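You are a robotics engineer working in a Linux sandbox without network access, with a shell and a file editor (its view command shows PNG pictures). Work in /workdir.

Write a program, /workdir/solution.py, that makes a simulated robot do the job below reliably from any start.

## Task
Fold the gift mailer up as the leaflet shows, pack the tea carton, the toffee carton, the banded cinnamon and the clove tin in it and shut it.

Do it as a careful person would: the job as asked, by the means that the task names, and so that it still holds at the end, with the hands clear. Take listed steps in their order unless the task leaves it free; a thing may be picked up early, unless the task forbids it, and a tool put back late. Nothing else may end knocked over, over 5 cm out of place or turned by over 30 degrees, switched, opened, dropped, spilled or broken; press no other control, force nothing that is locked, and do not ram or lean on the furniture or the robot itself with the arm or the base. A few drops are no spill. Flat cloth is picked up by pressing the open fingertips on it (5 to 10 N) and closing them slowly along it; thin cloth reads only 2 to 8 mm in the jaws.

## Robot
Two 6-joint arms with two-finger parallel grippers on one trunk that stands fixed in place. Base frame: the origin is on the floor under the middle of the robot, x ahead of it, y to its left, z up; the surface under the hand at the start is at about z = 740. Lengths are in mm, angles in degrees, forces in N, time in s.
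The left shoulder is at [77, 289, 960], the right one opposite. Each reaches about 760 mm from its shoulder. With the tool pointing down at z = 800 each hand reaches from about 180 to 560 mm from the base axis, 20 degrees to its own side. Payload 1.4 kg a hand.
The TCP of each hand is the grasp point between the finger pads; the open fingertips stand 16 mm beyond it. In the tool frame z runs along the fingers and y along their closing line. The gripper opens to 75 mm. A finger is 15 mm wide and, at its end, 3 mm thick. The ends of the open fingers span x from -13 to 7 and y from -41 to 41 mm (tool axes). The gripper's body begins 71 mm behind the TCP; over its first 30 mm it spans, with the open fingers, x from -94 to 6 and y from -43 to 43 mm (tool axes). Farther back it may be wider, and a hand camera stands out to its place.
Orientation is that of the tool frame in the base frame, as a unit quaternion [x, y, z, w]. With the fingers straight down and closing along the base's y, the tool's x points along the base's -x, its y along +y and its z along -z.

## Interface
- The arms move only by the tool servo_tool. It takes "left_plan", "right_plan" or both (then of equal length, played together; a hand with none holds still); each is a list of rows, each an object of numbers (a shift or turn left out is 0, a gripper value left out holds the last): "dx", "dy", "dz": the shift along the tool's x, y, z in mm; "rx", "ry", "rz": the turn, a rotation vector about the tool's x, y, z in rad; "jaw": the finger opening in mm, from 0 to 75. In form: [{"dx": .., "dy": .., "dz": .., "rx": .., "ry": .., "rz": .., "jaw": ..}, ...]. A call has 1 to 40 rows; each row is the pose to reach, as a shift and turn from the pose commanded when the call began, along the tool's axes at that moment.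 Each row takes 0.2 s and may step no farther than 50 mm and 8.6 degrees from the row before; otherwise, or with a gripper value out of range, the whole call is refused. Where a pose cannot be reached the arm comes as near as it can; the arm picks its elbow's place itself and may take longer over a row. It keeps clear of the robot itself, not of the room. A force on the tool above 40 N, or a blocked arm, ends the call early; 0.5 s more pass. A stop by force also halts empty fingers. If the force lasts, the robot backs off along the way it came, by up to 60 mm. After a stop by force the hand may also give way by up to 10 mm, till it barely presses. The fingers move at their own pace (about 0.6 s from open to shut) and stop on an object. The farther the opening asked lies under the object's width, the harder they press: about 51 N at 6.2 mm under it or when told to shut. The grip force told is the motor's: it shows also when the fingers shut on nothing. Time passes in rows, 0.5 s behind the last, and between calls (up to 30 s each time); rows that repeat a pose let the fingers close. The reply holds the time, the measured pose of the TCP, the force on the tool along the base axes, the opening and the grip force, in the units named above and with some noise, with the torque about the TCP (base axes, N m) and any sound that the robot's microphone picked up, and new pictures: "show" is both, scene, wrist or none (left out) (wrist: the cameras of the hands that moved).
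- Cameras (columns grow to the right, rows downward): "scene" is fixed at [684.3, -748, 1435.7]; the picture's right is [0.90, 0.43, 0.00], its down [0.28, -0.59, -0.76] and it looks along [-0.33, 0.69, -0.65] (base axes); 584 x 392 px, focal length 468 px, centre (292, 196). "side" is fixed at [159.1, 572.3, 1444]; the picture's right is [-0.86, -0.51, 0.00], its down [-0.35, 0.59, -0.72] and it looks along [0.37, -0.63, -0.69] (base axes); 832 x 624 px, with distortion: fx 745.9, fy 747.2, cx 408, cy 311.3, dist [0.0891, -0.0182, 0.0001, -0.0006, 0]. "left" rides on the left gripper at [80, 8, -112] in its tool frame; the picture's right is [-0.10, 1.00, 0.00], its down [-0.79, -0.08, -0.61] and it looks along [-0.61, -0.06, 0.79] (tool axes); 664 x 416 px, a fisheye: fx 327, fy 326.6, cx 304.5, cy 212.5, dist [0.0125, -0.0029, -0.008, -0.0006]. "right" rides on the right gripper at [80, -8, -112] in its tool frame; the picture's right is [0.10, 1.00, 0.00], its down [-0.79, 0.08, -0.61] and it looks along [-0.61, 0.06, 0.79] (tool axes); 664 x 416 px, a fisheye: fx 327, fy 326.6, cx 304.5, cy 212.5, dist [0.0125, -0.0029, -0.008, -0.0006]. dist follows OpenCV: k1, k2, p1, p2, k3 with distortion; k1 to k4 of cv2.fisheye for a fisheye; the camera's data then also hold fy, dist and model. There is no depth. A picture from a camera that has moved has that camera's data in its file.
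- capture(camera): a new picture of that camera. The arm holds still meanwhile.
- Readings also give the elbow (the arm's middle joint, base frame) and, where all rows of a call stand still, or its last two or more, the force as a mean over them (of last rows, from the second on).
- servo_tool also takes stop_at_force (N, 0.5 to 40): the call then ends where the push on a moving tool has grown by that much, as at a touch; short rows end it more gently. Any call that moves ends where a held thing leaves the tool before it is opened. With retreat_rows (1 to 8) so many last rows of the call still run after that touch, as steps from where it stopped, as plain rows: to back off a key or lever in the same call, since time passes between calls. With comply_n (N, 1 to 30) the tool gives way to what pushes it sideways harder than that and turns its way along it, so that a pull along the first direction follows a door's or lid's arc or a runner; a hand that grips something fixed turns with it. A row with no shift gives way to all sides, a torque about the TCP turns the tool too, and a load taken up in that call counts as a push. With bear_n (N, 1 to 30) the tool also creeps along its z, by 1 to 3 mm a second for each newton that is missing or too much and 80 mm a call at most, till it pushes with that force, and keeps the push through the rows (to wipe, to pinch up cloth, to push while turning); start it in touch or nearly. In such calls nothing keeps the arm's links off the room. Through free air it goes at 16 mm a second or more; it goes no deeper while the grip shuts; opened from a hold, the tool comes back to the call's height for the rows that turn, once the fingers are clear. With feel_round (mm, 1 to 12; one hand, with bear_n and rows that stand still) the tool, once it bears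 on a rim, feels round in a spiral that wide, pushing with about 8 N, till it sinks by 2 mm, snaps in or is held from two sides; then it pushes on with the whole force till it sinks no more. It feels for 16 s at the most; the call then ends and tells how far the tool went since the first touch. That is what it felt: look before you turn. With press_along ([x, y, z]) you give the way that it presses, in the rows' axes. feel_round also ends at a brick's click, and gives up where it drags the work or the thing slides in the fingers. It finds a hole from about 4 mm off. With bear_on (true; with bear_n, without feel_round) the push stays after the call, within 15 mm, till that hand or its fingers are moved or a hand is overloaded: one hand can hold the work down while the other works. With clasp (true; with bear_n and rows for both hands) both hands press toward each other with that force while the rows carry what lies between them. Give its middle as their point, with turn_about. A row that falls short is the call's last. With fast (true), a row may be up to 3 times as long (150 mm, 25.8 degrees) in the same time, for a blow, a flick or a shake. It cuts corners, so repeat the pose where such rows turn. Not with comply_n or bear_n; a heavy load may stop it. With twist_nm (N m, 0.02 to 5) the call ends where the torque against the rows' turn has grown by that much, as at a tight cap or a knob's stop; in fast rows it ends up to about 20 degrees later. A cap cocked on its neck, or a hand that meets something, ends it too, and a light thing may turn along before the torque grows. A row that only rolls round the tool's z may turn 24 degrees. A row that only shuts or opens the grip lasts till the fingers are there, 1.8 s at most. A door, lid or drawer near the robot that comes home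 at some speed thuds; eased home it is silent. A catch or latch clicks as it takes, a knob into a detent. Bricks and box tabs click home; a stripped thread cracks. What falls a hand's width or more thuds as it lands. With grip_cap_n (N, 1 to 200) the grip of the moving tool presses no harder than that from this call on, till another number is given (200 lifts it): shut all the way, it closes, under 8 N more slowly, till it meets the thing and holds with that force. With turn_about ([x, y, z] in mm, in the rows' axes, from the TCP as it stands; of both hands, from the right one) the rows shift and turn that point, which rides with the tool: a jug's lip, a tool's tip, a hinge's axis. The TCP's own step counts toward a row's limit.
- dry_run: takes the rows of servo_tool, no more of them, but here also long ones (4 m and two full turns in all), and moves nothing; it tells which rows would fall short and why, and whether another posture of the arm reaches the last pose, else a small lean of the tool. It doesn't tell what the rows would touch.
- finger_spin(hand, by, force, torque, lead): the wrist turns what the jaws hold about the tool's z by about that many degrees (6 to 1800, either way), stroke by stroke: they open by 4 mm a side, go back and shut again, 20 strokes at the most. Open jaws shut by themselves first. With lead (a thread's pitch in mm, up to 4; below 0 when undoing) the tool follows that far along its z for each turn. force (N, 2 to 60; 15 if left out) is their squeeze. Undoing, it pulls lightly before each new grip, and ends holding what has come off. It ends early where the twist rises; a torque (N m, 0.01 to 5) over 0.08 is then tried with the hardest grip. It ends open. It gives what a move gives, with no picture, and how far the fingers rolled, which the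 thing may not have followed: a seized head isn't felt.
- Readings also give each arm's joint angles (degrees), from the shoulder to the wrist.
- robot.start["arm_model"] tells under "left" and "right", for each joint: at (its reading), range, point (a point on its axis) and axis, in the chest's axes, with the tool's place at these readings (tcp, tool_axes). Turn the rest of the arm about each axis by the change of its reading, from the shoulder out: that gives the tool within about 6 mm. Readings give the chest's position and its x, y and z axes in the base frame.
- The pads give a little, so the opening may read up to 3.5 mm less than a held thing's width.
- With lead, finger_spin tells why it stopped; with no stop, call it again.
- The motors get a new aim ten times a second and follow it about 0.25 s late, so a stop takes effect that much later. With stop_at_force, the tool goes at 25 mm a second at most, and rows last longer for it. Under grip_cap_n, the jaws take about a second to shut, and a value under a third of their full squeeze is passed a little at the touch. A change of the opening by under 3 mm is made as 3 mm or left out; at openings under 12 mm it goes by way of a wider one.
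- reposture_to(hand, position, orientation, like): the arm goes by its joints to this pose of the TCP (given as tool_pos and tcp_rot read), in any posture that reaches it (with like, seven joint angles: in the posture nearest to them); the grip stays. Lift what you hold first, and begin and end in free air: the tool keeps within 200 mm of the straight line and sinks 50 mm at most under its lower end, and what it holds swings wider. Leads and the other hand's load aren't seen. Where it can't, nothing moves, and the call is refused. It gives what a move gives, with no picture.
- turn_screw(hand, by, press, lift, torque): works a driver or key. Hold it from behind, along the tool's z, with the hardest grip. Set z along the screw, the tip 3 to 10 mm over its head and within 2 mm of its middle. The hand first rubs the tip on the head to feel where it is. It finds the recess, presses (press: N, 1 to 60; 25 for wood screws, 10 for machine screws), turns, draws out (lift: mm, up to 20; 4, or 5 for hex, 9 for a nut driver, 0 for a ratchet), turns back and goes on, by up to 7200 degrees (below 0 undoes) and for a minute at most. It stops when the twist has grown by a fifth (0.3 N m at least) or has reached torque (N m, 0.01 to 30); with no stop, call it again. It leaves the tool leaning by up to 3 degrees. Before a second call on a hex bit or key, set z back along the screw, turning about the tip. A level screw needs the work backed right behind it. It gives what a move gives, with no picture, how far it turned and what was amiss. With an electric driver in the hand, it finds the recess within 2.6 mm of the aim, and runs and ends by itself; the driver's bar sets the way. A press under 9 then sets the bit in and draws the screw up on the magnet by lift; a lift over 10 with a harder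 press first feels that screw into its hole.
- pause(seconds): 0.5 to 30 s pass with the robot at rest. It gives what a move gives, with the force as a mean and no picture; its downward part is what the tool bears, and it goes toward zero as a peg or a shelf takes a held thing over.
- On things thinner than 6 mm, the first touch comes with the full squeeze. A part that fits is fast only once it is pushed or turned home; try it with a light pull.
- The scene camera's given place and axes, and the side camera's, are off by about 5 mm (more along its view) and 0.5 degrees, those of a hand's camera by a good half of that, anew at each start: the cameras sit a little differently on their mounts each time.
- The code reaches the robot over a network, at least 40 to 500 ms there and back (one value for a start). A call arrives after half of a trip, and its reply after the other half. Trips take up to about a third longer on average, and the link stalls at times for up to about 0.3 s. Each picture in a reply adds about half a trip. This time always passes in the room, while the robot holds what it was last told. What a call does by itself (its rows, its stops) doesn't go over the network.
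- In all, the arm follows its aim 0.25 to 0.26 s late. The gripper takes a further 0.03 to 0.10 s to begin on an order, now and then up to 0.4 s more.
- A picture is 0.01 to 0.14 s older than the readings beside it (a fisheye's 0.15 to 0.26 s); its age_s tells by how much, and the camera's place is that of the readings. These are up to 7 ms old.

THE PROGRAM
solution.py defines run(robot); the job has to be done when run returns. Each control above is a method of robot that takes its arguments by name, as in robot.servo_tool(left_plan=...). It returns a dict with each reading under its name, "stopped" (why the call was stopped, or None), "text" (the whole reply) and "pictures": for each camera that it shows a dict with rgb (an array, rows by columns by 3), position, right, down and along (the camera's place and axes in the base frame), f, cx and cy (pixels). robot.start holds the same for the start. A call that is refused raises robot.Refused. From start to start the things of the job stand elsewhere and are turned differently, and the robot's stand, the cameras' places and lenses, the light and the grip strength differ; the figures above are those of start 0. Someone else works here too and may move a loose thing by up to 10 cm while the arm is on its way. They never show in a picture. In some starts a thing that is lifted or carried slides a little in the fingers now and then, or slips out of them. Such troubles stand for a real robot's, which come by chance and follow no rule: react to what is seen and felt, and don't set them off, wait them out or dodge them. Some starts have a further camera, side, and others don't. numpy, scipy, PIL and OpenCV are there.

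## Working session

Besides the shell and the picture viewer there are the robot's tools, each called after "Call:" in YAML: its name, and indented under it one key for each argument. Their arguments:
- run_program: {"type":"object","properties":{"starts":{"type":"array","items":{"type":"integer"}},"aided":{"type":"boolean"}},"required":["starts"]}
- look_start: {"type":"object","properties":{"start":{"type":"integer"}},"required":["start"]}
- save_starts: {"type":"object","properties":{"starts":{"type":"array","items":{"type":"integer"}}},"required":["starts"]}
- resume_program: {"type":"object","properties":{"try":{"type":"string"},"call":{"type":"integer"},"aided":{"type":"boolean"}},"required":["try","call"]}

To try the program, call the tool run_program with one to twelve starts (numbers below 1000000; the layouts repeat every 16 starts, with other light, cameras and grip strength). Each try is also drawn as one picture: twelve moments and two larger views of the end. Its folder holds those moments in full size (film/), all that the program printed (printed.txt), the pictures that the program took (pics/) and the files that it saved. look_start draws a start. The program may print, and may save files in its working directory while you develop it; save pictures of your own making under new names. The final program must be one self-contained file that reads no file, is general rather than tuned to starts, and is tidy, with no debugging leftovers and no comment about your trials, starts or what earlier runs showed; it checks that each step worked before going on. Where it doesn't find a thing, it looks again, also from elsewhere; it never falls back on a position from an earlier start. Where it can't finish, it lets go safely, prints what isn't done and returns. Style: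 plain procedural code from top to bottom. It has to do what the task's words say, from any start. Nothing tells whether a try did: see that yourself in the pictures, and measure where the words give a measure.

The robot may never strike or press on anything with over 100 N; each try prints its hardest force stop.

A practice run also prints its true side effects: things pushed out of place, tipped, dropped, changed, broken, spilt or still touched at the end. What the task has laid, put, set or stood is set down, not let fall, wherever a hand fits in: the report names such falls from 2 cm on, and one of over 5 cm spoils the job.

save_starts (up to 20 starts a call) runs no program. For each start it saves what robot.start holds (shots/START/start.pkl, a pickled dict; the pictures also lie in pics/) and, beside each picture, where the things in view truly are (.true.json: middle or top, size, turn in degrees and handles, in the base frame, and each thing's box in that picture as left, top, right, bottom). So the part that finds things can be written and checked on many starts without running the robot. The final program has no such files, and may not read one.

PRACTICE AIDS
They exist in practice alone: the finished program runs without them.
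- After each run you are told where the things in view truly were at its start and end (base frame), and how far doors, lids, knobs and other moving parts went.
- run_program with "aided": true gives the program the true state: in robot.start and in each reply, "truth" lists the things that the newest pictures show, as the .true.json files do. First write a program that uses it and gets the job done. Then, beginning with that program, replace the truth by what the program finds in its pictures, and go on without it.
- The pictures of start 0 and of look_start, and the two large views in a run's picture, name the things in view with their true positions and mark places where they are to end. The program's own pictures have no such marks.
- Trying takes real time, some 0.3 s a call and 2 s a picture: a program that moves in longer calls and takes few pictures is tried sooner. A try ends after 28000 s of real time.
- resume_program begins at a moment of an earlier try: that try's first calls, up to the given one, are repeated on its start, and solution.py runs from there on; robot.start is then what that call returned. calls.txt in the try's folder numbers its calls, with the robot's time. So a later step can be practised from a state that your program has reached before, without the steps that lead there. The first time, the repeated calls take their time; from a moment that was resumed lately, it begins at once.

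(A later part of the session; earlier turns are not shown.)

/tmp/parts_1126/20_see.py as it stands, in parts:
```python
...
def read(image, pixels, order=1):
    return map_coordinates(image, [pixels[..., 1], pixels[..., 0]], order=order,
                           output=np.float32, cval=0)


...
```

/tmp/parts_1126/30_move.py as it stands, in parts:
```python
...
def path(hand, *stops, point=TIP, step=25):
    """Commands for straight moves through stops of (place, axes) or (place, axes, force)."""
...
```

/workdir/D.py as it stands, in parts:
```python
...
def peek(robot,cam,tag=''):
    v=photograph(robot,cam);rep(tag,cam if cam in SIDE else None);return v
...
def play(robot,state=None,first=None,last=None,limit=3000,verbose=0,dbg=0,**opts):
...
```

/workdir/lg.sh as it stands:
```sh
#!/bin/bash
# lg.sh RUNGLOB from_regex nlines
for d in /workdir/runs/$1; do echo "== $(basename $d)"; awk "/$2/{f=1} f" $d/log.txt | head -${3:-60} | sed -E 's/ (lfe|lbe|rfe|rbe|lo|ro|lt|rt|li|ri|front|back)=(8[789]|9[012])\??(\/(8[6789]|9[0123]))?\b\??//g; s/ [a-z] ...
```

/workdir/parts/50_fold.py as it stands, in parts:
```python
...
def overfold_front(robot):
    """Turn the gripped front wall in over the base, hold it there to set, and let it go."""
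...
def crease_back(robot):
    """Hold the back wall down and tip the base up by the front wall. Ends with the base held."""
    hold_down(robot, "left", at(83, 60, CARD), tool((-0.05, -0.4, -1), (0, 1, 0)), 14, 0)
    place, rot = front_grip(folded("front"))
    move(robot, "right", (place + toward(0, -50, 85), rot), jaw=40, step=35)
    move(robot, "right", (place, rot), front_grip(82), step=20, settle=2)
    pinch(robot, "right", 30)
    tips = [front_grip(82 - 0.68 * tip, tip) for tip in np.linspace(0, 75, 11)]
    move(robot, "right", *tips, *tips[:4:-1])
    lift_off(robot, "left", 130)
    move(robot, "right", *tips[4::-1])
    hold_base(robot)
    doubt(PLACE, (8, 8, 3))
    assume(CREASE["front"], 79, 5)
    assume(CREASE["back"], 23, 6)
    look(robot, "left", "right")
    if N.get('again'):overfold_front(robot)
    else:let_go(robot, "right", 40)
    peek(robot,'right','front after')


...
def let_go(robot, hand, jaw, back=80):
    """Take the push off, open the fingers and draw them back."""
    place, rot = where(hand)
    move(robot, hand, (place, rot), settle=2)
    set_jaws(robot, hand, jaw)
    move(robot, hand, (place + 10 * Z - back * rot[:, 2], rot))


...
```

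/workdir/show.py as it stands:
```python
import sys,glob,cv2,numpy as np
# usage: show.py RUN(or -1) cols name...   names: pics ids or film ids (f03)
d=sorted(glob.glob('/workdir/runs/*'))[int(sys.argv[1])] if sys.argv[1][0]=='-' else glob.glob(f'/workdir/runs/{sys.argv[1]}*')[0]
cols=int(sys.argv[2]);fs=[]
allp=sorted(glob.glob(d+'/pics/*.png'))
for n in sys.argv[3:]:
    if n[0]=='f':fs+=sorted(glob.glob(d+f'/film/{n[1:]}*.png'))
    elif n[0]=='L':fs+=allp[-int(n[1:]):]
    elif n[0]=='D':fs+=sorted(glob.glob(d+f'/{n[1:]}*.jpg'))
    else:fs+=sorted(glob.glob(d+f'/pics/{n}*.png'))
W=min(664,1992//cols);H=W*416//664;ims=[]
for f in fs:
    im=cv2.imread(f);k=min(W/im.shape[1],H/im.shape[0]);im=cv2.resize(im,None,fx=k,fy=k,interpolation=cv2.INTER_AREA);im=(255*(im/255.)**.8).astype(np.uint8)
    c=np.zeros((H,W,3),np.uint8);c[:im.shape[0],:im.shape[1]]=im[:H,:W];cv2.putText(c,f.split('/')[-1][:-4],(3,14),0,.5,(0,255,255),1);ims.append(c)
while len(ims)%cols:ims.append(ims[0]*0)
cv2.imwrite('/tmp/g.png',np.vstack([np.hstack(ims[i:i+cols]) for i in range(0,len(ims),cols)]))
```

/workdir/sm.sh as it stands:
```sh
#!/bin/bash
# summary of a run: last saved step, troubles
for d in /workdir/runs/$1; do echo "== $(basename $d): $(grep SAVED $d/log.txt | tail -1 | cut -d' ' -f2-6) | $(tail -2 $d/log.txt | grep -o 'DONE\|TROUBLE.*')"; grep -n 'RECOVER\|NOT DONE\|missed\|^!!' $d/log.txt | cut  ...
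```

Call:
resume_program:
  try: "081_start16"
  call: 86
  aided: true

```text
start 16: the program ran to its end; ended at 420 s after 84 calls; force stops 0; side effects: none; picture: runs/083_start16/film.png
truly, at the start (base frame, mm): gift mailer middle [407.0, -79.0, 741.0], turned -86.0 degrees; tea carton middle [349.0, 224.0, 750.0], turned -67.0 degrees; gift mailer inside top [411.0, -79.0, 743.0], turned -86.0 degrees; toffee carton middle [481.0, 204.0, 749.0], turned -55.0 degrees; banded cinnamon middle [443.0, -408.0, 749.0], turned 21.0 degrees; clove tin middle [331.0, -341.0, 749.0], turned -28.0 degrees; gift mailer left front ear middle [312.0, 40.0, 741.0], turned to -0.0 degrees (shut 90.0, open 0.0); gift mailer left wall top middle [396.0, 90.0, 741.0], turned to 0.0 degrees (shut 90.0, open 0.0); gift mailer left inner wall middle [394.0, 124.0, 741.0], turned to 0.0 degrees (shut 90.0, open 0.0); gift mailer left outer wall middle [398.0, 55.0, 741.0], turned to -0.0 degrees (shut 90.0, open 0.0); gift mailer right front ear middle [329.0, -210.0, 741.0], turned to -0.0 degrees (shut 90.0, open 0.0); gift mailer left back ear middle [485.0, 51.0, 741.0], turned to 0.0 degrees (shut 90.0, open 0.0); gift mailer front wall middle [319.0, -85.0, 741.0], turned to 0.0 degrees (shut 90.0, open 0.0); gift mailer right outer wall middle [416.0, -214.0, 741.0], turned to -0.0 degrees (shut 90.0, open 0.0); gift mailer right wall top middle [418.0, -249.0, 741.0], turned to 0.0 degrees (shut 90.0, open 0.0); gift mailer right inner wall middle [420.0, -283.0, 741.0], turned to 0.0 degrees (shut 90.0, open 0.0)
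truly, at the end (base frame, mm): gift mailer middle [388.0, -18.0, 741.0], turned -89.0 degrees; tea carton middle [347.0, 382.0, 750.0], turned -1.0 degrees; gift mailer inside top [392.0, -18.0, 743.0], turned -89.0 degrees; toffee carton middle [472.0, 386.0, 749.0], turned 1.0 degrees; banded cinnamon middle [443.0, -408.0, 749.0], turned 21.0 degrees; clove tin middle [351.0, -484.0, 749.0], turned 49.0 degrees; gift mailer left lid wing middle [443.0, 98.0, 860.0], turned to 0.1 degrees (shut 90.0, open 0.0); gift mailer right lid wing middle [447.0, -132.0, 860.0], turned to 0.1 degrees (shut 90.0, open 0.0); gift mailer right inner wall middle [391.0, -220.0, 754.0], turned to 21.6 degrees (shut 90.0, open 0.0); gift mailer left front ear middle [322.0, 106.0, 771.0], turned to -5.2 degrees (shut 90.0, open 0.0); gift mailer right front ear middle [326.0, -144.0, 771.0], turned to -5.2 degrees (shut 90.0, open 0.0); gift mailer left inner wall middle [384.0, 186.0, 748.0], turned to 13.1 degrees (shut 90.0, open 0.0); gift mailer left wall top middle [385.0, 152.0, 742.0], turned to -1.2 degrees (shut 90.0, open 0.0); gift mailer right wall top middle [390.0, -188.0, 742.0], turned to 1.1 degrees (shut 90.0, open 0.0); gift mailer left back ear middle [450.0, 107.0, 771.0], turned to -17.0 degrees (shut 90.0, open 0.0); gift mailer tuck flap middle [445.0, -17.0, 942.0], turned to -0.6 degrees (shut 90.0, open 0.0)
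truly, parts that move: gift mailer left front ear turns from 90 (shut) to 0 (open) degrees: -0 at the start, -16.9 to -0 on the way, -5.2 at the end; gift mailer left wall top turns from 90 (shut) to 0 (open) degrees: 0 at the start, -5.4 to 2.8 on the way, -1.2 at the end; gift mailer left inner wall turns from 90 (shut) to 0 (open) degrees: 0 at the start, -0.2 to 53.2 on the way, 13.1 at the end; gift mailer left outer wall turns from 90 (shut) to 0 (open) degrees: -0 at the start, -0.5 to 2.2 on the way, 0.1 at the end; gift mailer right front ear turns from 90 (shut) to 0 (open) degrees: -0 at the start, -16.9 to 0.2 on the way, -5.2 at the end; gift mailer left back ear turns from 90 (shut) to 0 (open) degrees: 0 at the start, -17 to 1 on the way, -17 at the end; gift mailer front wall turns from 90 (shut) to 0 (open) degrees: 0 at the start, 0 to 142.6 on the way, 81.9 at the end; gift mailer right outer wall turns from 90 (shut) to 0 (open) degrees: -0 at the start, -0.1 to 0.4 on the way, 0 at the end
```

```bash
cd /workdir; ./lg.sh '083*' . 50 200
```

```text
== 083_start16
behind r [-92.9 -24.7 11. ] F [ 1.2 2.3 -4.2] w 74.5 [390 -15 1] front=16
scooped r [-51.7 -22.4 51. ] F [ 5.1 -0.3 0.1] w 74.9 [391 -15 1 t3] front=52 back=3
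pinched r [-63.2 -35.3 46. ] F [ 2.4 2.7 -7.4] w 2.8 [391 -15 1] front=80
f 19le, 20ri 508 0.35 mis 0.001 [392 -15 1][389. -17.2 1. ] front=80/81
front max r [-10.7 -36.9 22.1] F [ 4.4 -0.1 -12.3] w 20.6 [392 -15 1] front=143 lfe=-17 rfe=-17
f 21le, 22ri, 23sc 1555 0.26 mis 0.001 [393 -15 1][390.4 -16.1 1.2] front=85?/86 lfe=-5/-8 rfe=-5/-6
SAVED raise_front call 113 t 253.2 [393 -15 1][390.4 -16.1 1.2] front=85?/86 lfe=-5/-8 rfe=-5/-6
f 24le 284 0.31 mis 0.002 [393 -15 1][389.8 -14.2 1.1] front=85/86 lfe=-5/-7 rfe=-5/-6
shut l [ -0.3 199.9 0.9] F [ 0. -0.1 -17.7] w 70.0 [392 -14 1] front=85 lfe=-5 rfe=-5
rolled l [ -1.2 185.9 25.8] F [ 0.4 -2.6 -16.5] w 60.2 [392 -15 1] front=85 lfe=-5 lt=3 li=53 rfe=-5
f 25le, 26ri, 27sc 1507 0.24 mis 0.001 [392 -15 1][390. -15.8 1.1] front=85?/86 lfe=-5/-7 li=23/23 rfe=-5/-6
f 28ri 383 0.3 mis 0.002 [392 -15 1][390. -16.3 1.2] front=85/86 lfe=-5/-7 li=23/23 rfe=-5/-6
shut r [ -0.6 -202. -0.5] F [ 0.1 0.2 -20.6] w 70.3 [392 -18 1] front=85 lfe=-5 li=23 rfe=-5
rolled r [ -0.5 -184.3 25.9] F [ 0.7 1.2 -17.7] w 64.0 [392 -18 1] front=85 lfe=-5 li=23 rfe=-5 rt=7 ri=52
f 29le, 30ri, 31sc 1519 0.29 mis 0.001 [391 -18 1][389.4 -19.1 1.2] front=85?/86 lfe=-5/-7 li=23/23 rfe=-5/-6 ri=22/22
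SAVED raise_side_edges call 137 t 314.9 [391 -18 1][389.4 -19.1 1.2] front=85?/86 lfe=-5/-7 li=23/23 rfe=-5/-6 ri=22/22
f 32le, 33ri 430 0.77 mis 0.001 [389 -19 1][386.5 -20.2 1.1] front=83/82 back=23/22 lfe=-5/-7 li=23/23 rfe=-5/-6 ri=22?/22
front after r [-69.7 -91.8 105.4] F [-0.5 -0.8 1.7] w 40.2 [390 -19 1] front=83 back=23 lfe=-5 li=23 rfe=-5 ri=22?
back max [388 -18 1] front=82 back=150 lid=4 lfe=-5? lbe=-14? lt=-5 li=4 rfe=-5 rbe=-35 ri=22?
f 34le, 35ri, 36sc 1345 0.4 mis 0.001 [388 -18 1][385.8 -19.2 0.9] front=82?/82 lfe=-5/-7 lbe=-17/-17 li=13/12 rfe=-5/-6 rbe=-17?/-17 ri=22/23
SAVED raise_back call 170 t 418.7 [388 -18 1][385.8 -19.2 0.9] front=82?/82 lfe=-5/-7 lbe=-17/-17 li=13/12 rfe=-5/-6 rbe=-17?/-17 ri=22/23
DONE
```

```bash
cd /workdir; python - <<'E'
p='/workdir/parts/50_fold.py';s=open(p).read()
s=s.replace('''    if N.get('again'):overfold_front(robot)
    else:let_go(robot, "right", 40)
    peek(robot,'right','front after')
''','''    let_go(robot, "right", 40)
''')
import re
s=re.sub(r"(?m)^ *peek\(robot,'right','(behind|scooped|pinched|front max)'\)\n","",s)
open(p,'w').write(s)
E
cat > solution.py <<'E'
import sys,os; sys.path.insert(0,'/workdir')
from D import *
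def run(robot):
    play(robot,limit=4000,tries=2)
E
```

```text
(no output)
```

Call:
run_program:
  starts: [16,22,25,29]
  aided: true

```text
start 16: the program ran to its end; ended at 1395 s after 592 calls; force stops 0; side effects: none; picture: runs/084_start16/film.png
truly, at the start (base frame, mm): gift mailer middle [407.0, -79.0, 741.0], turned -86.0 degrees; tea carton middle [349.0, 224.0, 750.0], turned -67.0 degrees; gift mailer inside top [411.0, -79.0, 743.0], turned -86.0 degrees; toffee carton middle [481.0, 204.0, 749.0], turned -55.0 degrees; banded cinnamon middle [443.0, -408.0, 749.0], turned 21.0 degrees; clove tin middle [331.0, -341.0, 749.0], turned -28.0 degrees; gift mailer left front ear middle [312.0, 40.0, 741.0], turned to -0.0 degrees (shut 90.0, open 0.0); gift mailer left wall top middle [396.0, 90.0, 741.0], turned to 0.0 degrees (shut 90.0, open 0.0); gift mailer left inner wall middle [394.0, 124.0, 741.0], turned to 0.0 degrees (shut 90.0, open 0.0); gift mailer left outer wall middle [398.0, 55.0, 741.0], turned to -0.0 degrees (shut 90.0, open 0.0); gift mailer right front ear middle [329.0, -210.0, 741.0], turned to -0.0 degrees (shut 90.0, open 0.0); gift mailer left back ear middle [485.0, 51.0, 741.0], turned to 0.0 degrees (shut 90.0, open 0.0); gift mailer front wall middle [319.0, -85.0, 741.0], turned to 0.0 degrees (shut 90.0, open 0.0); gift mailer right outer wall middle [416.0, -214.0, 741.0], turned to -0.0 degrees (shut 90.0, open 0.0); gift mailer right wall top middle [418.0, -249.0, 741.0], turned to 0.0 degrees (shut 90.0, open 0.0); gift mailer right inner wall middle [420.0, -283.0, 741.0], turned to 0.0 degrees (shut 90.0, open 0.0)
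truly, at the end (base frame, mm): gift mailer middle [387.0, -7.0, 741.0], turned -89.0 degrees; tea carton middle [391.0, -13.0, 753.0], turned 1.0 degrees; gift mailer inside top [391.0, -6.0, 743.0], turned -89.0 degrees; toffee carton middle [387.0, 48.0, 752.0], turned 0.0 degrees; banded cinnamon middle [384.0, -68.0, 752.0], turned 1.0 degrees; clove tin middle [398.0, -14.0, 772.0], turned 10.0 degrees; gift mailer left wall top middle [385.0, 94.0, 805.0], turned to 89.5 degrees (shut 90.0, open 0.0); gift mailer right wall top middle [390.0, -107.0, 805.0], turned to 85.8 degrees (shut 90.0, open 0.0); gift mailer left outer wall middle [385.0, 97.0, 773.0], turned to 89.6 degrees (shut 90.0, open 0.0); gift mailer left lid wing middle [385.0, 84.0, 781.0], turned to 94.1 degrees (shut 90.0, open 0.0); gift mailer left front ear middle [353.0, 93.0, 772.0], turned to 89.5 degrees (shut 90.0, open 0.0); gift mailer left inner wall middle [385.0, 90.0, 774.0], turned to 89.8 degrees (shut 90.0, open 0.0); gift mailer right front ear middle [358.0, -107.0, 772.0], turned to 89.5 degrees (shut 90.0, open 0.0); gift mailer right outer wall middle [390.0, -110.0, 773.0], turned to 89.6 degrees (shut 90.0, open 0.0); gift mailer right lid wing middle [390.0, -97.0, 781.0], turned to 93.7 degrees (shut 90.0, open 0.0); gift mailer right inner wall middle [390.0, -103.0, 774.0], turned to 93.5 degrees (shut 90.0, open 0.0)
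truly, parts that move: gift mailer left front ear turns from 90 (shut) to 0 (open) degrees: -0 at the start, -7.9 to 153.9 on the way, 89.5 at the end; gift mailer left wall top turns from 90 (shut) to 0 (open) degrees: 0 at the start, -5.4 to 99 on the way, 89.5 at the end; gift mailer left inner wall turns from 90 (shut) to 0 (open) degrees: 0 at the start, 0 to 109.9 on the way, 89.8 at the end; gift mailer left outer wall turns from 90 (shut) to 0 (open) degrees: -0 at the start, -0.5 to 90.4 on the way, 89.6 at the end; gift mailer right front ear turns from 90 (shut) to 0 (open) degrees: -0 at the start, -7.9 to 155.4 on the way, 89.5 at the end; gift mailer left back ear turns from 90 (shut) to 0 (open) degrees: 0 at the start, -15.1 to 151.2 on the way, 89.5 at the end; gift mailer front wall turns from 90 (shut) to 0 (open) degrees: 0 at the start, 0 to 138.8 on the way, 89.3 at the end; gift mailer right outer wall turns from 90 (shut) to 0 (open) degrees: -0 at the start, -0.2 to 90.4 on the way, 89.6 at the end
trouble: the right fingers missed the card
trouble: a move ended early (out of reach)
trouble: a move ended early (out of reach)

start 22: the program ran to its end; ended at 508 s after 213 calls; force stops 1, the hardest at 40 N; side effects: none; picture: runs/084_start22/film.png
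truly, at the start (base frame, mm): gift mailer middle [573.0, -241.0, 741.0], turned 106.0 degrees; tea carton middle [610.0, 124.0, 750.0], turned 88.0 degrees; gift mailer inside top [569.0, -242.0, 743.0], turned 106.0 degrees; toffee carton middle [339.0, 155.0, 749.0], turned -32.0 degrees; banded cinnamon middle [322.0, -471.0, 749.0], turned 111.0 degrees; clove tin middle [409.0, -537.0, 749.0], turned 78.0 degrees; gift mailer tuck flap middle [325.0, -310.0, 741.0], turned to -0.0 degrees (shut 90.0, open 0.0); gift mailer lid middle [405.0, -288.0, 741.0], turned to -0.0 degrees (shut 90.0, open 0.0); gift mailer right lid wing middle [374.0, -177.0, 741.0], turned to 0.0 degrees (shut 90.0, open 0.0); gift mailer left lid wing middle [435.0, -399.0, 741.0], turned to 0.0 degrees (shut 90.0, open 0.0); gift mailer back wall middle [488.0, -265.0, 741.0], turned to -0.0 degrees (shut 90.0, open 0.0); gift mailer right back ear middle [456.0, -144.0, 741.0], turned to 0.0 degrees (shut 90.0, open 0.0); gift mailer left back ear middle [523.0, -385.0, 741.0], turned to 0.0 degrees (shut 90.0, open 0.0); gift mailer right inner wall middle [518.0, -44.0, 741.0], turned to 0.0 degrees (shut 90.0, open 0.0); gift mailer right wall top middle [527.0, -78.0, 741.0], turned to 0.0 degrees (shut 90.0, open 0.0); gift mailer right outer wall middle [537.0, -111.0, 741.0], turned to -0.0 degrees (shut 90.0, open 0.0)
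truly, at the end (base frame, mm): gift mailer middle [386.0, 24.0, 742.0], turned -98.0 degrees; tea carton middle [515.0, 383.0, 750.0], turned -179.0 degrees; gift mailer inside top [390.0, 23.0, 743.0], turned -98.0 degrees; toffee carton middle [352.0, 379.0, 749.0], turned 0.0 degrees; banded cinnamon middle [353.0, -635.0, 749.0], turned 179.0 degrees; clove tin middle [409.0, -537.0, 749.0], turned 78.0 degrees; gift mailer left front ear middle [318.0, 160.0, 742.0], turned to 0.9 degrees (shut 90.0, open 0.0); gift mailer right inner wall middle [357.0, -178.0, 742.0], turned to -0.0 degrees (shut 90.0, open 0.0); gift mailer right wall top middle [362.0, -144.0, 742.0], turned to -0.0 degrees (shut 90.0, open 0.0); gift mailer right front ear middle [282.0, -87.0, 742.0], turned to 0.1 degrees (shut 90.0, open 0.0); gift mailer left wall top middle [410.0, 192.0, 742.0], turned to -0.3 degrees (shut 90.0, open 0.0); gift mailer left outer wall middle [405.0, 157.0, 742.0], turned to 0.1 degrees (shut 90.0, open 0.0); gift mailer right outer wall middle [367.0, -110.0, 742.0], turned to 0.0 degrees (shut 90.0, open 0.0); gift mailer left inner wall middle [415.0, 226.0, 742.0], turned to 0.2 degrees (shut 90.0, open 0.0); gift mailer front wall middle [299.0, 36.0, 742.0], turned to 0.1 degrees (shut 90.0, open 0.0); gift mailer right back ear middle [454.0, -112.0, 742.0], turned to 0.3 degrees (shut 90.0, open 0.0)
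truly, parts that move: gift mailer tuck flap turns from 90 (shut) to 0 (open) degrees: -0 at the start, -0 to 0.4 on the way, 0.4 at the end; gift mailer lid turns from 90 (shut) to 0 (open) degrees: -0 at the start, -0.1 to 0.5 on the way, -0 at the end; gift mailer right lid wing turns from 90 (shut) to 0 (open) degrees: 0 at the start, -0.1 to 0.4 on the way, 0.2 at the end; gift mailer left lid wing turns from 90 (shut) to 0 (open) degrees: 0 at the start, -0.2 to 0.5 on the way, 0.3 at the end; gift mailer back wall turns from 90 (shut) to 0 (open) degrees: -0 at the start, -0 to 0.2 on the way, 0 at the end; gift mailer right back ear turns from 90 (shut) to 0 (open) degrees: 0 at the start, 0 to 0.4 on the way, 0.3 at the end; gift mailer left back ear turns from 90 (shut) to 0 (open) degrees: 0 at the start, 0 to 0.5 on the way, 0.4 at the end; gift mailer right inner wall turns from 90 (shut) to 0 (open) degrees: 0 at the start, 0 to 0 on the way, -0 at the end

start 25: the program ran to its end; ended at 543 s after 215 calls; force stops 0; side effects: none; picture: runs/084_start25/film.png
truly, at the start (base frame, mm): gift mailer middle [247.0, -82.0, 741.0], turned -94.0 degrees; tea carton middle [313.0, 345.0, 750.0], turned 81.0 degrees; gift mailer inside top [251.0, -82.0, 743.0], turned -94.0 degrees; toffee carton middle [308.0, 219.0, 749.0], turned 25.0 degrees; banded cinnamon middle [482.0, -303.0, 749.0], turned -121.0 degrees; clove tin middle [382.0, -392.0, 749.0], turned -144.0 degrees; gift mailer left outer wall middle [257.0, 53.0, 741.0], turned to -0.0 degrees (shut 90.0, open 0.0); gift mailer left wall top middle [259.0, 88.0, 741.0], turned to 0.0 degrees (shut 90.0, open 0.0); gift mailer right back ear middle [324.0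, -213.0, 741.0], turned to 0.0 degrees (shut 90.0, open 0.0); gift mailer left inner wall middle [262.0, 122.0, 741.0], turned to 0.0 degrees (shut 90.0, open 0.0); gift mailer left back ear middle [342.0, 36.0, 741.0], turned to 0.0 degrees (shut 90.0, open 0.0); gift mailer right lid wing middle [412.0, -210.0, 741.0], turned to 0.0 degrees (shut 90.0, open 0.0); gift mailer left front ear middle [170.0, 49.0, 741.0], turned to -0.0 degrees (shut 90.0, open 0.0); gift mailer right outer wall middle [237.0, -216.0, 741.0], turned to -0.0 degrees (shut 90.0, open 0.0); gift mailer right wall top middle [234.0, -251.0, 741.0], turned to 0.0 degrees (shut 90.0, open 0.0); gift mailer back wall middle [335.0, -88.0, 741.0], turned to -0.0 degrees (shut 90.0, open 0.0)
truly, at the end (base frame, mm): gift mailer middle [313.0, -17.0, 742.0], turned -69.0 degrees; tea carton middle [350.0, 482.0, 750.0], turned 0.0 degrees; gift mailer inside top [317.0, -15.0, 743.0], turned -69.0 degrees; toffee carton middle [423.0, 387.0, 749.0], turned 0.0 degrees; banded cinnamon middle [491.0, -377.0, 749.0], turned 179.0 degrees; clove tin middle [382.0, -392.0, 749.0], turned -144.0 degrees; gift mailer right front ear middle [276.0, -164.0, 742.0], turned to 0.0 degrees (shut 90.0, open 0.0); gift mailer left inner wall middle [241.0, 174.0, 742.0], turned to -0.0 degrees (shut 90.0, open 0.0); gift mailer left wall top middle [253.0, 142.0, 742.0], turned to -0.0 degrees (shut 90.0, open 0.0); gift mailer right wall top middle [373.0, -176.0, 742.0], turned to -0.3 degrees (shut 90.0, open 0.0); gift mailer right outer wall middle [361.0, -143.0, 742.0], turned to 0.0 degrees (shut 90.0, open 0.0); gift mailer left outer wall middle [266.0, 110.0, 742.0], turned to 0.0 degrees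 (shut 90.0, open 0.0); gift mailer left back ear middle [350.0, 131.0, 742.0], turned to 0.1 degrees (shut 90.0, open 0.0); gift mailer right inner wall middle [385.0, -208.0, 742.0], turned to 0.3 degrees (shut 90.0, open 0.0); gift mailer front wall middle [231.0, -48.0, 742.0], turned to 0.1 degrees (shut 90.0, open 0.0); gift mailer left lid wing middle [436.0, 153.0, 742.0], turned to 0.0 degrees (shut 90.0, open 0.0)
truly, parts that move: gift mailer left outer wall turns from 90 (shut) to 0 (open) degrees: -0 at the start, -0 to 0.1 on the way, 0 at the end; gift mailer left wall top turns from 90 (shut) to 0 (open) degrees: 0 at the start, 0 to 0 on the way, -0 at the end; gift mailer right back ear turns from 90 (shut) to 0 (open) degrees: 0 at the start, 0 to 0.3 on the way, 0.3 at the end; gift mailer left inner wall turns from 90 (shut) to 0 (open) degrees: 0 at the start, 0 to 0 on the way, -0 at the end; gift mailer left back ear turns from 90 (shut) to 0 (open) degrees: 0 at the start, 0 to 0.1 on the way, 0.1 at the end; gift mailer right lid wing turns from 90 (shut) to 0 (open) degrees: 0 at the start, 0 to 0 on the way, 0 at the end; gift mailer left front ear turns from 90 (shut) to 0 (open) degrees: -0 at the start, -0 to -0 on the way, 0 at the end; gift mailer right outer wall turns from 90 (shut) to 0 (open) degrees: -0 at the start, -0 to 0.3 on the way, 0 at the end

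start 29: the program ran to its end; ended at 173 s after 113 calls; force stops 0; side effects: none; picture: runs/084_start29/film.png
truly, at the start (base frame, mm): gift mailer middle [307.0, -25.0, 741.0], turned -60.0 degrees; tea carton middle [235.0, 311.0, 750.0], turned -104.0 degrees; gift mailer inside top [310.0, -23.0, 743.0], turned -60.0 degrees; toffee carton middle [422.0, 292.0, 749.0], turned -119.0 degrees; banded cinnamon middle [360.0, -445.0, 749.0], turned 122.0 degrees; clove tin middle [253.0, -290.0, 749.0], turned -156.0 degrees; gift mailer left back ear middle [318.0, 127.0, 741.0], turned to 0.0 degrees (shut 90.0, open 0.0); gift mailer right front ear middle [296.0, -176.0, 741.0], turned to -0.0 degrees (shut 90.0, open 0.0); gift mailer right wall top middle [393.0, -171.0, 741.0], turned to 0.0 degrees (shut 90.0, open 0.0); gift mailer right inner wall middle [410.0, -201.0, 741.0], turned to 0.0 degrees (shut 90.0, open 0.0); gift mailer right outer wall middle [375.0, -141.0, 741.0], turned to -0.0 degrees (shut 90.0, open 0.0); gift mailer back wall middle [383.0, 20.0, 741.0], turned to -0.0 degrees (shut 90.0, open 0.0); gift mailer left outer wall middle [238.0, 91.0, 741.0], turned to -0.0 degrees (shut 90.0, open 0.0); gift mailer left lid wing middle [399.0, 163.0, 741.0], turned to 0.0 degrees (shut 90.0, open 0.0); gift mailer left wall top middle [221.0, 122.0, 741.0], turned to 0.0 degrees (shut 90.0, open 0.0); gift mailer lid middle [457.0, 64.0, 741.0], turned to -0.0 degrees (shut 90.0, open 0.0)
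truly, at the end (base frame, mm): gift mailer middle [307.0, -25.0, 741.0], turned -60.0 degrees; tea carton middle [235.0, 311.0, 750.0], turned -104.0 degrees; gift mailer inside top [310.0, -23.0, 743.0], turned -60.0 degrees; toffee carton middle [422.0, 292.0, 749.0], turned -119.0 degrees; banded cinnamon middle [360.0, -445.0, 749.0], turned 122.0 degrees; clove tin middle [253.0, -290.0, 749.0], turned -156.0 degrees; gift mailer right front ear middle [296.0, -176.0, 741.0], turned to -0.0 degrees (shut 90.0, open 0.0); gift mailer right inner wall middle [410.0, -201.0, 741.0], turned to 0.0 degrees (shut 90.0, open 0.0); gift mailer right wall top middle [393.0, -171.0, 741.0], turned to 0.0 degrees (shut 90.0, open 0.0); gift mailer left lid wing middle [399.0, 163.0, 741.0], turned to 0.0 degrees (shut 90.0, open 0.0); gift mailer right outer wall middle [375.0, -141.0, 741.0], turned to -0.0 degrees (shut 90.0, open 0.0); gift mailer left back ear middle [318.0, 127.0, 741.0], turned to 0.0 degrees (shut 90.0, open 0.0); gift mailer left inner wall middle [203.0, 151.0, 741.0], turned to 0.0 degrees (shut 90.0, open 0.0); gift mailer left wall top middle [221.0, 122.0, 741.0], turned to 0.0 degrees (shut 90.0, open 0.0); gift mailer left outer wall middle [238.0, 91.0, 741.0], turned to -0.0 degrees (shut 90.0, open 0.0); gift mailer front wall middle [231.0, -69.0, 741.0], turned to 0.0 degrees (shut 90.0, open 0.0)
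truly, parts that move: gift mailer left back ear turns from 90 (shut) to 0 (open) degrees: 0 at the start, 0 to 0 on the way, 0 at the end; gift mailer right front ear turns from 90 (shut) to 0 (open) degrees: -0 at the start, -0 to -0 on the way, -0 at the end; gift mailer right wall top turns from 90 (shut) to 0 (open) degrees: 0 at the start, 0 to 0 on the way, 0 at the end; gift mailer right inner wall turns from 90 (shut) to 0 (open) degrees: 0 at the start, 0 to 0 on the way, 0 at the end; gift mailer right outer wall turns from 90 (shut) to 0 (open) degrees: -0 at the start, -0 to -0 on the way, -0 at the end; gift mailer back wall turns from 90 (shut) to 0 (open) degrees: -0 at the start, -0 to -0 on the way, -0 at the end; gift mailer left outer wall turns from 90 (shut) to 0 (open) degrees: -0 at the start, -0 to -0 on the way, -0 at the end; gift mailer left lid wing turns from 90 (shut) to 0 (open) degrees: 0 at the start, 0 to 0 on the way, 0 at the end
trouble: a move ended early (out of reach)
trouble: a move ended early (out of reach)
trouble: a move ended early (out of reach)
trouble: a move ended early (out of reach)
trouble: a move ended early (out of reach)
trouble: a move ended early (out of reach)
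```

```bash
cd /workdir; ./sm.sh '084*'
```

```text
== 084_start16: shut call 592 t 1394.3 | DONE
30:RECOVER the right fingers missed the card
32:NOT DONE {'front': 85}
99:!! servo_tool None right hand out of reach, approached as far as the arm can: row 1 (row 1: the arm can't take that pose from this posture; short b
100:RECOVER a move ended early (out of reach)
105:NOT DONE {'left wing': 92}
109:!! servo_tool None right hand out of reach, approached as far as the arm can: row 1 (row 1: the arm can't take that pose from this posture; short 
110:RECOVER a move ended early (out of reach)
== 084_start22: clear_table call 46 t 97.8 | TROUBLE the blank could not be laid straight
34:!! servo_tool stopped in row 16 (left hand): the force on the tool passed its limit at 40 N (the readings are from after the stop); the commanded p
== 084_start25: clear_table call 46 t 105.8 | TROUBLE the blank could not be laid straight
== 084_start29:  | TROUBLE the tea carton could not be set ready
6:!! servo_tool None left hand out of reach, approached as far as the arm can: row 1 (row 1: the arm would meet the robot's body; short by 4.0 mm and 
7:RECOVER a move ended early (out of reach)
9:!! servo_tool None left hand out of reach, approached as far as the arm can: row 1 (row 1: the arm would meet the robot's body; short by 7.0 mm and 
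10:RECOVER a move ended early (out of reach)
12:!! servo_tool None left hand out of reach, approached as far as the arm can: row 1 (row 1: the arm would meet the robot's body; short by 8.0 mm and
13:RECOVER a move ended early (out of reach)
15:!! servo_tool None left hand out of reach, approached as far as the arm can: row 1 (row 1: the arm would meet the robot's body; short by 8.0 mm and
16:RECOVER a move ended early (out of reach)
18:!! servo_tool None left hand out of reach, approached as far as the arm can: row 1 (row 1: the arm would meet the robot's body; short by 5.0 mm and
19:RECOVER a move ended early (out of reach)
21:!! servo_tool None left hand out of reach, approached as far as the arm can: row 1 (row 1: the arm would meet the robot's body; short by 7.0 mm and
22:RECOVER a move ended early (out of reach)
```

```bash
cd /workdir; grep -h "slid\|^!!" runs/084_start22/log.txt runs/084_start25/log.txt | sed -E 's/array//g; s/  +/ /g' | cut -c1-150; echo; sed -n 1,9p runs/084_start29/log.txt | cut -c1-400
```

```text
('slid', 12, ([50.4, -1.9, 2.8]), ([ 72.6, -309.1, 2.8])) r [ 73.5 -312.3 3. ] F [ 0.3 -5.8 -12.6] w 75.1 [484 -16 -167]
('slid', 10, ([181.7, 122. , 2.8]), ([-22.3, 168.7, 2.8])) r [ 39.3 174.4 -0.8] F [-10.6 -2.9 -10. ] w 0.0 [489 7 -136]
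('slid', 12, ([49.9, -1. , 2.8]), ([ 46. , -35.7, 2.8])) r [ 45.1 -39.7 2.6] F [ -0.6 -5.5 -11.5] w 75.1 [471 31 -136]
('slid', 11, ([255.2, 44.1, 2.8]), ([100.3, 207.4, 2.8])) r [115.5 200.3 1.6] F [ -6.8 2.3 -12.1] w 0.0 [465 47 -93]
('slid', 12, ([51.3, -0.8, 2.8]), ([ 56.2, -27.9, 2.8])) l [ 55.8 -31.4 0.9] F [ 0.8 -5.6 -11.5] w 75.1 [442 46 -93]
('slid', 19, ([ 179.2, -122.9, 2.8]), ([191.8, 105.8, 2.8])) r [198. 80.9 1.6] F [ -3.8 6.8 -11.7] w 0.0 [423 38 -39]
('slid', 12, ([50.5, -1.2, 2.8]), ([ 40.5, -24.1, 2.8])) l [ 38.3 -28.4 0.4] F [ -2. -5.1 -13.2] w 74.4 [403 24 -39]
!! servo_tool stopped in row 16 (left hand): the force on the tool passed its limit at 40 N (the readings are from after the stop); the commanded pose
('slid', 25, ([-30.4, 204.5, 2.8]), ([-150.7, 97.2, 2.8])) l [-148.2 99. -2.7] F [-3.2 -5.5 -7.4] w 0.0 [388 17 -18]
('slid', 25, ([-31.2, 204.5, 2.8]), ([-95.9, 167.2, 2.8])) l [-99.8 162.4 -2.8] F [-4.6 -2.6 -8. ] w 0.0 [387 19 -15]
('slid', 25, ([-30.8, 204.7, 2.8]), ([-86.5, 174.4, 2.8])) l [-90.5 172.9 -2.9] F [-4.7 -3.2 -9.5] w 0.0 [386 20 -13]
('slid', 25, ([-30.8, 204.4, 2.8]), ([-78.3, 180. , 2.8])) l [-92.1 176.5 -2.7] F [-4.1 -2.4 -8. ] w 0.0 [386 21 -10]
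('slid', 25, ([-30.4, 204.9, 2.8]), ([-69.9, 185.7, 2.8])) l [-83.6 181.7 -2.7] F [-4.2 -2.1 -8.9] w 0.0 [386 23 -8]
('slid', 12, ([49.9, -0.7, 2.8]), ([113.6, 104.9, 2.8])) l [118.1 108. 1.9] F [ 2.6 4.5 -12.5] w 75.0 [307 -7 0]
('slid', 25, ([ -30.3, -205.6, 2.8]), ([ 108. , -209.6, 2.8])) r [ 77.5 -209.9 4.7] F [ 7.9 1.5 -13.7] w 0.0 [315 -12 6]
('slid', 25, ([ -30. , -204.3, 2.8]), ([ 80.9, -214.8, 2.8])) r [ 57.8 -212.5 4.6] F [ 7.6 0.1 -12.5] w 0.0 [320 -16 10]
('slid', 12, ([50. , -0.4, 2.8]), ([39.4, 13.2, 2.8])) l [33.6 18.9 1. ] F [ -3.1 4.5 -11.1] w 75.0 [306 -5 10]
('slid', 25, ([ -30. , -204.4, 2.8]), ([ 66.3, -216.9, 2.8])) r [ 39.2 -213. 4. ] F [ 7.9 -0.4 -12.1] w 0.0 [311 -8 13]
('slid', 25, ([ -30.1, -204.1, 2.8]), ([ 52.2, -217.5, 2.8])) r [ 29.6 -213.5 4.2] F [ 7.6 -0.6 -12.5] w 0.0 [315 -11 15]
('slid', 25, ([ -30.1, -204.2, 2.8]), ([ 42.3, -217.6, 2.8])) r [ 16.4 -213.1 4.4] F [ 7.8 -0.8 -12.5] w 0.0 [318 -13 17]
('slid', 12, ([50.2, -0.3, 2.8]), ([41.7, 4.1, 2.8])) l [33.5 11.3 1.2] F [ -4.3 2.6 -11.4] w 75.0 [306 -10 18]
('slid', 25, ([ -30.2, -204.4, 2.8]), ([ 34.2, -217.6, 2.8])) r [ 7.3 -212.4 4. ] F [ 7.8 -1.1 -12.6] w 0.0 [308 -12 18]
('slid', 25, ([ -30.3, -204. , 2.8]), ([ 29.9, -217. , 2.8])) r [ 5. -211.9 4.3] F [ 7.6 -1. -13.8] w 0.0 [311 -14 19]
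('slid', 25, ([ -30. , -204.1, 2.8]), ([ 26. , -216.7, 2.8])) r [ 2.7 -211.7 4.6] F [ 7.5 -1. -14. ] w 0.0 [311 -15 20]
('slid', 25, ([ -30.3, -204.3, 2.8]), ([ 23.3, -216.6, 2.8])) r [ 0.1 -211. 4.4] F [ 7.5 -1.3 -13.2] w 0.0 [313 -16 21]

blank (np.float64(312.0), np.float64(-40.0), 32) 0.73603857
  fit ['1sc', '2si'] 955 0.28 mis 0.001 [307 -25 30][310.1 -31.6  30.7]
  fit ['3le', '4ri', '5le', '6ri'] 1813 0.29 mis 0.001 [307 -25 30][304.  -27.9  30.7]
goal [392.   0.   0.]
seen tea carton [226.  312.5 740.   75.6] [235.0, 311.0, 750.0] -104.0
!! servo_tool None left hand out of reach, approached as far as the arm can: row 1 (row 1: the arm would meet the robot's body; short by 4.0 mm and 0.0 degrees) | left joints allow a turn about the tool's z of: [130.0, 0.0]
RECOVER a move ended early (out of reach)
seen tea carton [226.  313.  740.   75.6] [235.0, 311.0, 750.0] -104.0
!! servo_tool None left hand out of reach, approached as far as the arm can: row 1 (row 1: the arm would meet the robot's body; short by 7.0 mm and 0.0 degrees) | left joints allow a turn about the tool's z of: [130.0, 0.0]
```

```bash
cd /workdir; ./lg.sh 084_start16 'SAVED raise_front_edge' 12 170;  grep -n '^!!' runs/084_start16/log.txt | cut -c1-500; sed -n 92,112p runs/084_start16/log.txt | cut -c1-130; grep SAVED runs/084_start16/log.txt | cut -d' ' -f2-6 | tr '\n' ';'
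```

```text
== 084_start16
SAVED raise_front_edge call 111 t 242.2 [385 -10 1][384. -10.6 0.8] front=16?/14
RECOVER the right fingers missed the card
f 27le, 28ri, 29sc 1762 0.28 mis 0.001 [421 -4 3][419.5 -5.5 3.3] front=44/44
NOT DONE {front: 85}
f 30le 333 0.27 mis 0.003 [421 -4 3][418.7 -5.8 3.3] front=44/44
(slid, 12, ([50.8, 0.2, 2.8]), ([18.3, 5.5, 2.8])) l [14. 8.2 0.3] F [ -5.6 1. -11.2] w 74.9 [393 -1 3] front=44
f 31le, 32ri, 33sc 1922 0.26 mis 0.000 [392 -1 3][391.3 -1.6 3.1] front=44/44
f 34le 259 0.17 mis 0.007 [392 -1 3][391. -2.8 3.2] front=44/44
(slid, 25, ([ -30. , -203.7, 2.8]), ([ -42.2, -198.9, 2.8])) r [ -44.4 -200.1 1. ] F [ -5.3 2.4 -11.3] w 0.0 [391 -1 2] front=44
f 35le, 36ri, 37sc 1911 0.26 mis 0.001 [391 -1 2][390.5 -1.5 1.8] front=44/43
f 38le, 39ri, 40sc 1581 0.23 mis 0.001 [391 -1 2][390.4 -1.4 1.8] front=44?/43
f 41le, 42ri 530 0.45 mis 0.001 [392 -1 2 t1][390.7 -2.6 2.1] front=80/81
99:!! servo_tool None right hand out of reach, approached as far as the arm can: row 1 (row 1: the arm can't take that pose from this posture; short by 0.0 mm and 3.0 degrees) | right joints allow a turn about the tool's z of: [180.0, -60.0]
109:!! servo_tool None right hand out of reach, approached as far as the arm can: row 1 (row 1: the arm can't take that pose from this posture; short by 0.0 mm and 3.0 degrees) | right joints allow a turn about the tool's z of: [180.0, -60.0]
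  fit ['89le', '90ri', '91sc'] 899 0.65 mis 0.001 [398 -2 2][396.5  -4.4   2.1] front=90?/89 back=89?/89 lfe=90/90 lbe=90?/90 lo=9
   goods {'tea': ([4, -5, 13], -1, 0), 'tof': ([4, 56, 12], -1, 0), 'ban': ([-4, -59, 12], 0, 0), 'clo': ([11, -6, 32], 8, 0)}
   found clove tin [26.2 16.4  0. ] 64.80000000000001
SAVED pack_goods call 451 t 1065.6 [398 -2 2][396.5  -4.4   2.1] front=90?/89 back=89?/89 lfe=90/90 lbe=90?/90 lo=90/90 lt=91/90 l
  fit ['92le'] 289 0.57 mis 0.002 [394 -3 1][393.6  -5.1   1.3] front=90/90 back=89/89 lfe=90?/90 lbe=90?/90 lo=90?/90 lt=91?/90 l
125 [393 -3 2 t1] front=91 back=92 lid=12 lfe=90? lbe=90? lw=19 lo=90? lt=90 li=89 rfe=90 rbe=90 ro=90 rt=86 ri=93
max [395 -5 0] front=91 back=90 lid=8 lfe=90? lbe=90? lw=19 lo=90? lt=90 li=89? rfe=90 rbe=90 ro=90 rt=86 ri=93
!! servo_tool None right hand out of reach, approached as far as the arm can: row 1 (row 1: the arm can't take that pose from this
RECOVER a move ended early (out of reach)
  fit ['93le', '94ri', '95sc'] 795 0.88 mis 0.028 [389 -5 4][387.8  -6.9   3.7] front=91?/89 back=91?/89 lid=4?/-0 lfe=90/90 lbe=9
  fit ['93le', '94ri', '95sc'] 788 0.89 mis 0.027 [389 -5 4][387.5  -7.3   3.7] front=91?/89 back=91?/89 lid=4?/-0 lfe=90/90 lbe=9
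  fit ['93le', '94ri', '95sc'] 784 0.87 mis 0.027 [389 -5 4][387.5  -7.3   3.7] front=91?/89 back=91?/89 lid=4?/-0 lfe=90/90 lbe=9
  fit ['93le', '94ri', '95sc', '96le', '97ri'] 1251 0.85 mis 0.021 [389 -5 4][388.7  -6.3   3.7] front=91?/89 back=91?/89 lid=4?/-
NOT DONE {'left wing': 92}
  fit ['98le'] 260 0.71 mis 0.009 [386 -6 3][386.5  -6.5   3.4] front=91/89 back=91/89 lid=4/-0 lfe=90/90 lbe=90?/90 lw=7?/14 lo=9
125 [386 -6 3] front=91 back=88 lfe=90? lbe=90? lw=127 lo=90? lt=90 li=89 rfe=90 rbe=90 ro=90 rt=86 ri=93
max [386 -6 3] front=91 back=88 lid=2 lfe=90? lbe=90? lw=158 lo=90? lt=90 li=89 rfe=90 rbe=90 ro=90 rt=86 ri=93
!! servo_tool None right hand out of reach, approached as far as the arm can: row 1 (row 1: the arm can't take that pose from this
RECOVER a move ended early (out of reach)
  fit ['99le', '100ri', '101sc'] 762 1.06 mis 0.034 [386 -6 3][383.9  -7.8   2.8] front=91?/90 back=90?/89 lid=2?/-0 lfe=90/90 lbe
   rescan {'left wing': np.float64(95.19053585309098)}
clear_table call 46 t 90.1;lay_blank call 98 t 204.0;raise_front_edge call 111 t 242.2;raise_front call 184 t 426.8;raise_side_edges call 208 t 488.6;raise_back call 240 t 591.9;turn_ears_in call 284 t 750.7;rightside call 326 t 831.9;leftside call 371 t 922.1;roll_sides call 371 t 922.1;pack_goods call 451 t 1065.6;turn_flaps_in call 559 t 1341.0;shut call 592 t 1394.3;
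```

```bash
cd /workdir; grep -n '' runs/084_start16/calls.txt | sed -n '452,475p' | cut -c1-170; ls runs/084_start16/pics | grep png | awk -F_ '$1>0' | tail -42 | head -14 | tr '\n' ' '; sed -n 96,101p runs/084_start16/log.txt | cut -c1-60
```

```text
452:452 1071.5 s servo_tool
453:453 1073.7 s servo_tool
454:454 1076.8 s servo_tool
455:455 1078.1 s servo_tool
456:456 1080.2 s servo_tool
457:457 1080.3 s capture
458:458 1085.4 s servo_tool
459:459 1090.0 s servo_tool
460:460 1090.2 s capture
461:461 1091.7 s servo_tool
462:462 1102.4 s pause
463:463 1102.5 s capture
464:464 1103.7 s servo_tool
465:465 1106.6 s servo_tool
466:466 1111.5 s servo_tool
467:467 1113.8 s servo_tool
468:468 1115.3 s servo_tool
469:469 1116.5 s servo_tool
470:470 1118.4 s servo_tool
471:471 1121.7 s servo_tool
472:472 1122.6 s reposture_to
473:473 1123.9 s servo_tool
474:474 1126.4 s servo_tool
475:475 1128.9 s servo_tool
467_left.png 476_left.png 477_right.png 478_scene.png 480_right.png 487_right.png 496_left.png 497_right.png 498_scene.png 504_left.png 507_scene.png 510_scene.png 526_left.png 527_right.png   fit ['92le'] 289 0.57 mis 0.002 [394 -3 1][393.6  -5.1   1
125 [393 -3 2 t1] front=91 back=92 lid=12 lfe=90? lbe=90? lw
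max [395 -5 0] front=91 back=90 lid=8 lfe=90? lbe=90? lw=19 
!! servo_tool None right hand out of reach, approached as fa
RECOVER a move ended early (out of reach)
  fit ['93le', '94ri', '95sc'] 795 0.88 mis 0.028 [389 -5 4]
```

```bash
cd /workdir; ls runs/084_start16/pics | grep png | awk -F_ '$1>=480' | head -14 | tr '\n' ' '; python show.py 084_start16 2 504 507 510 526
```

```text
480_right.png 487_right.png 496_left.png 497_right.png 498_scene.png 504_left.png 507_scene.png 510_scene.png 526_left.png 527_right.png 528_scene.png 531_left.png 532_right.png 538_left.png 
```

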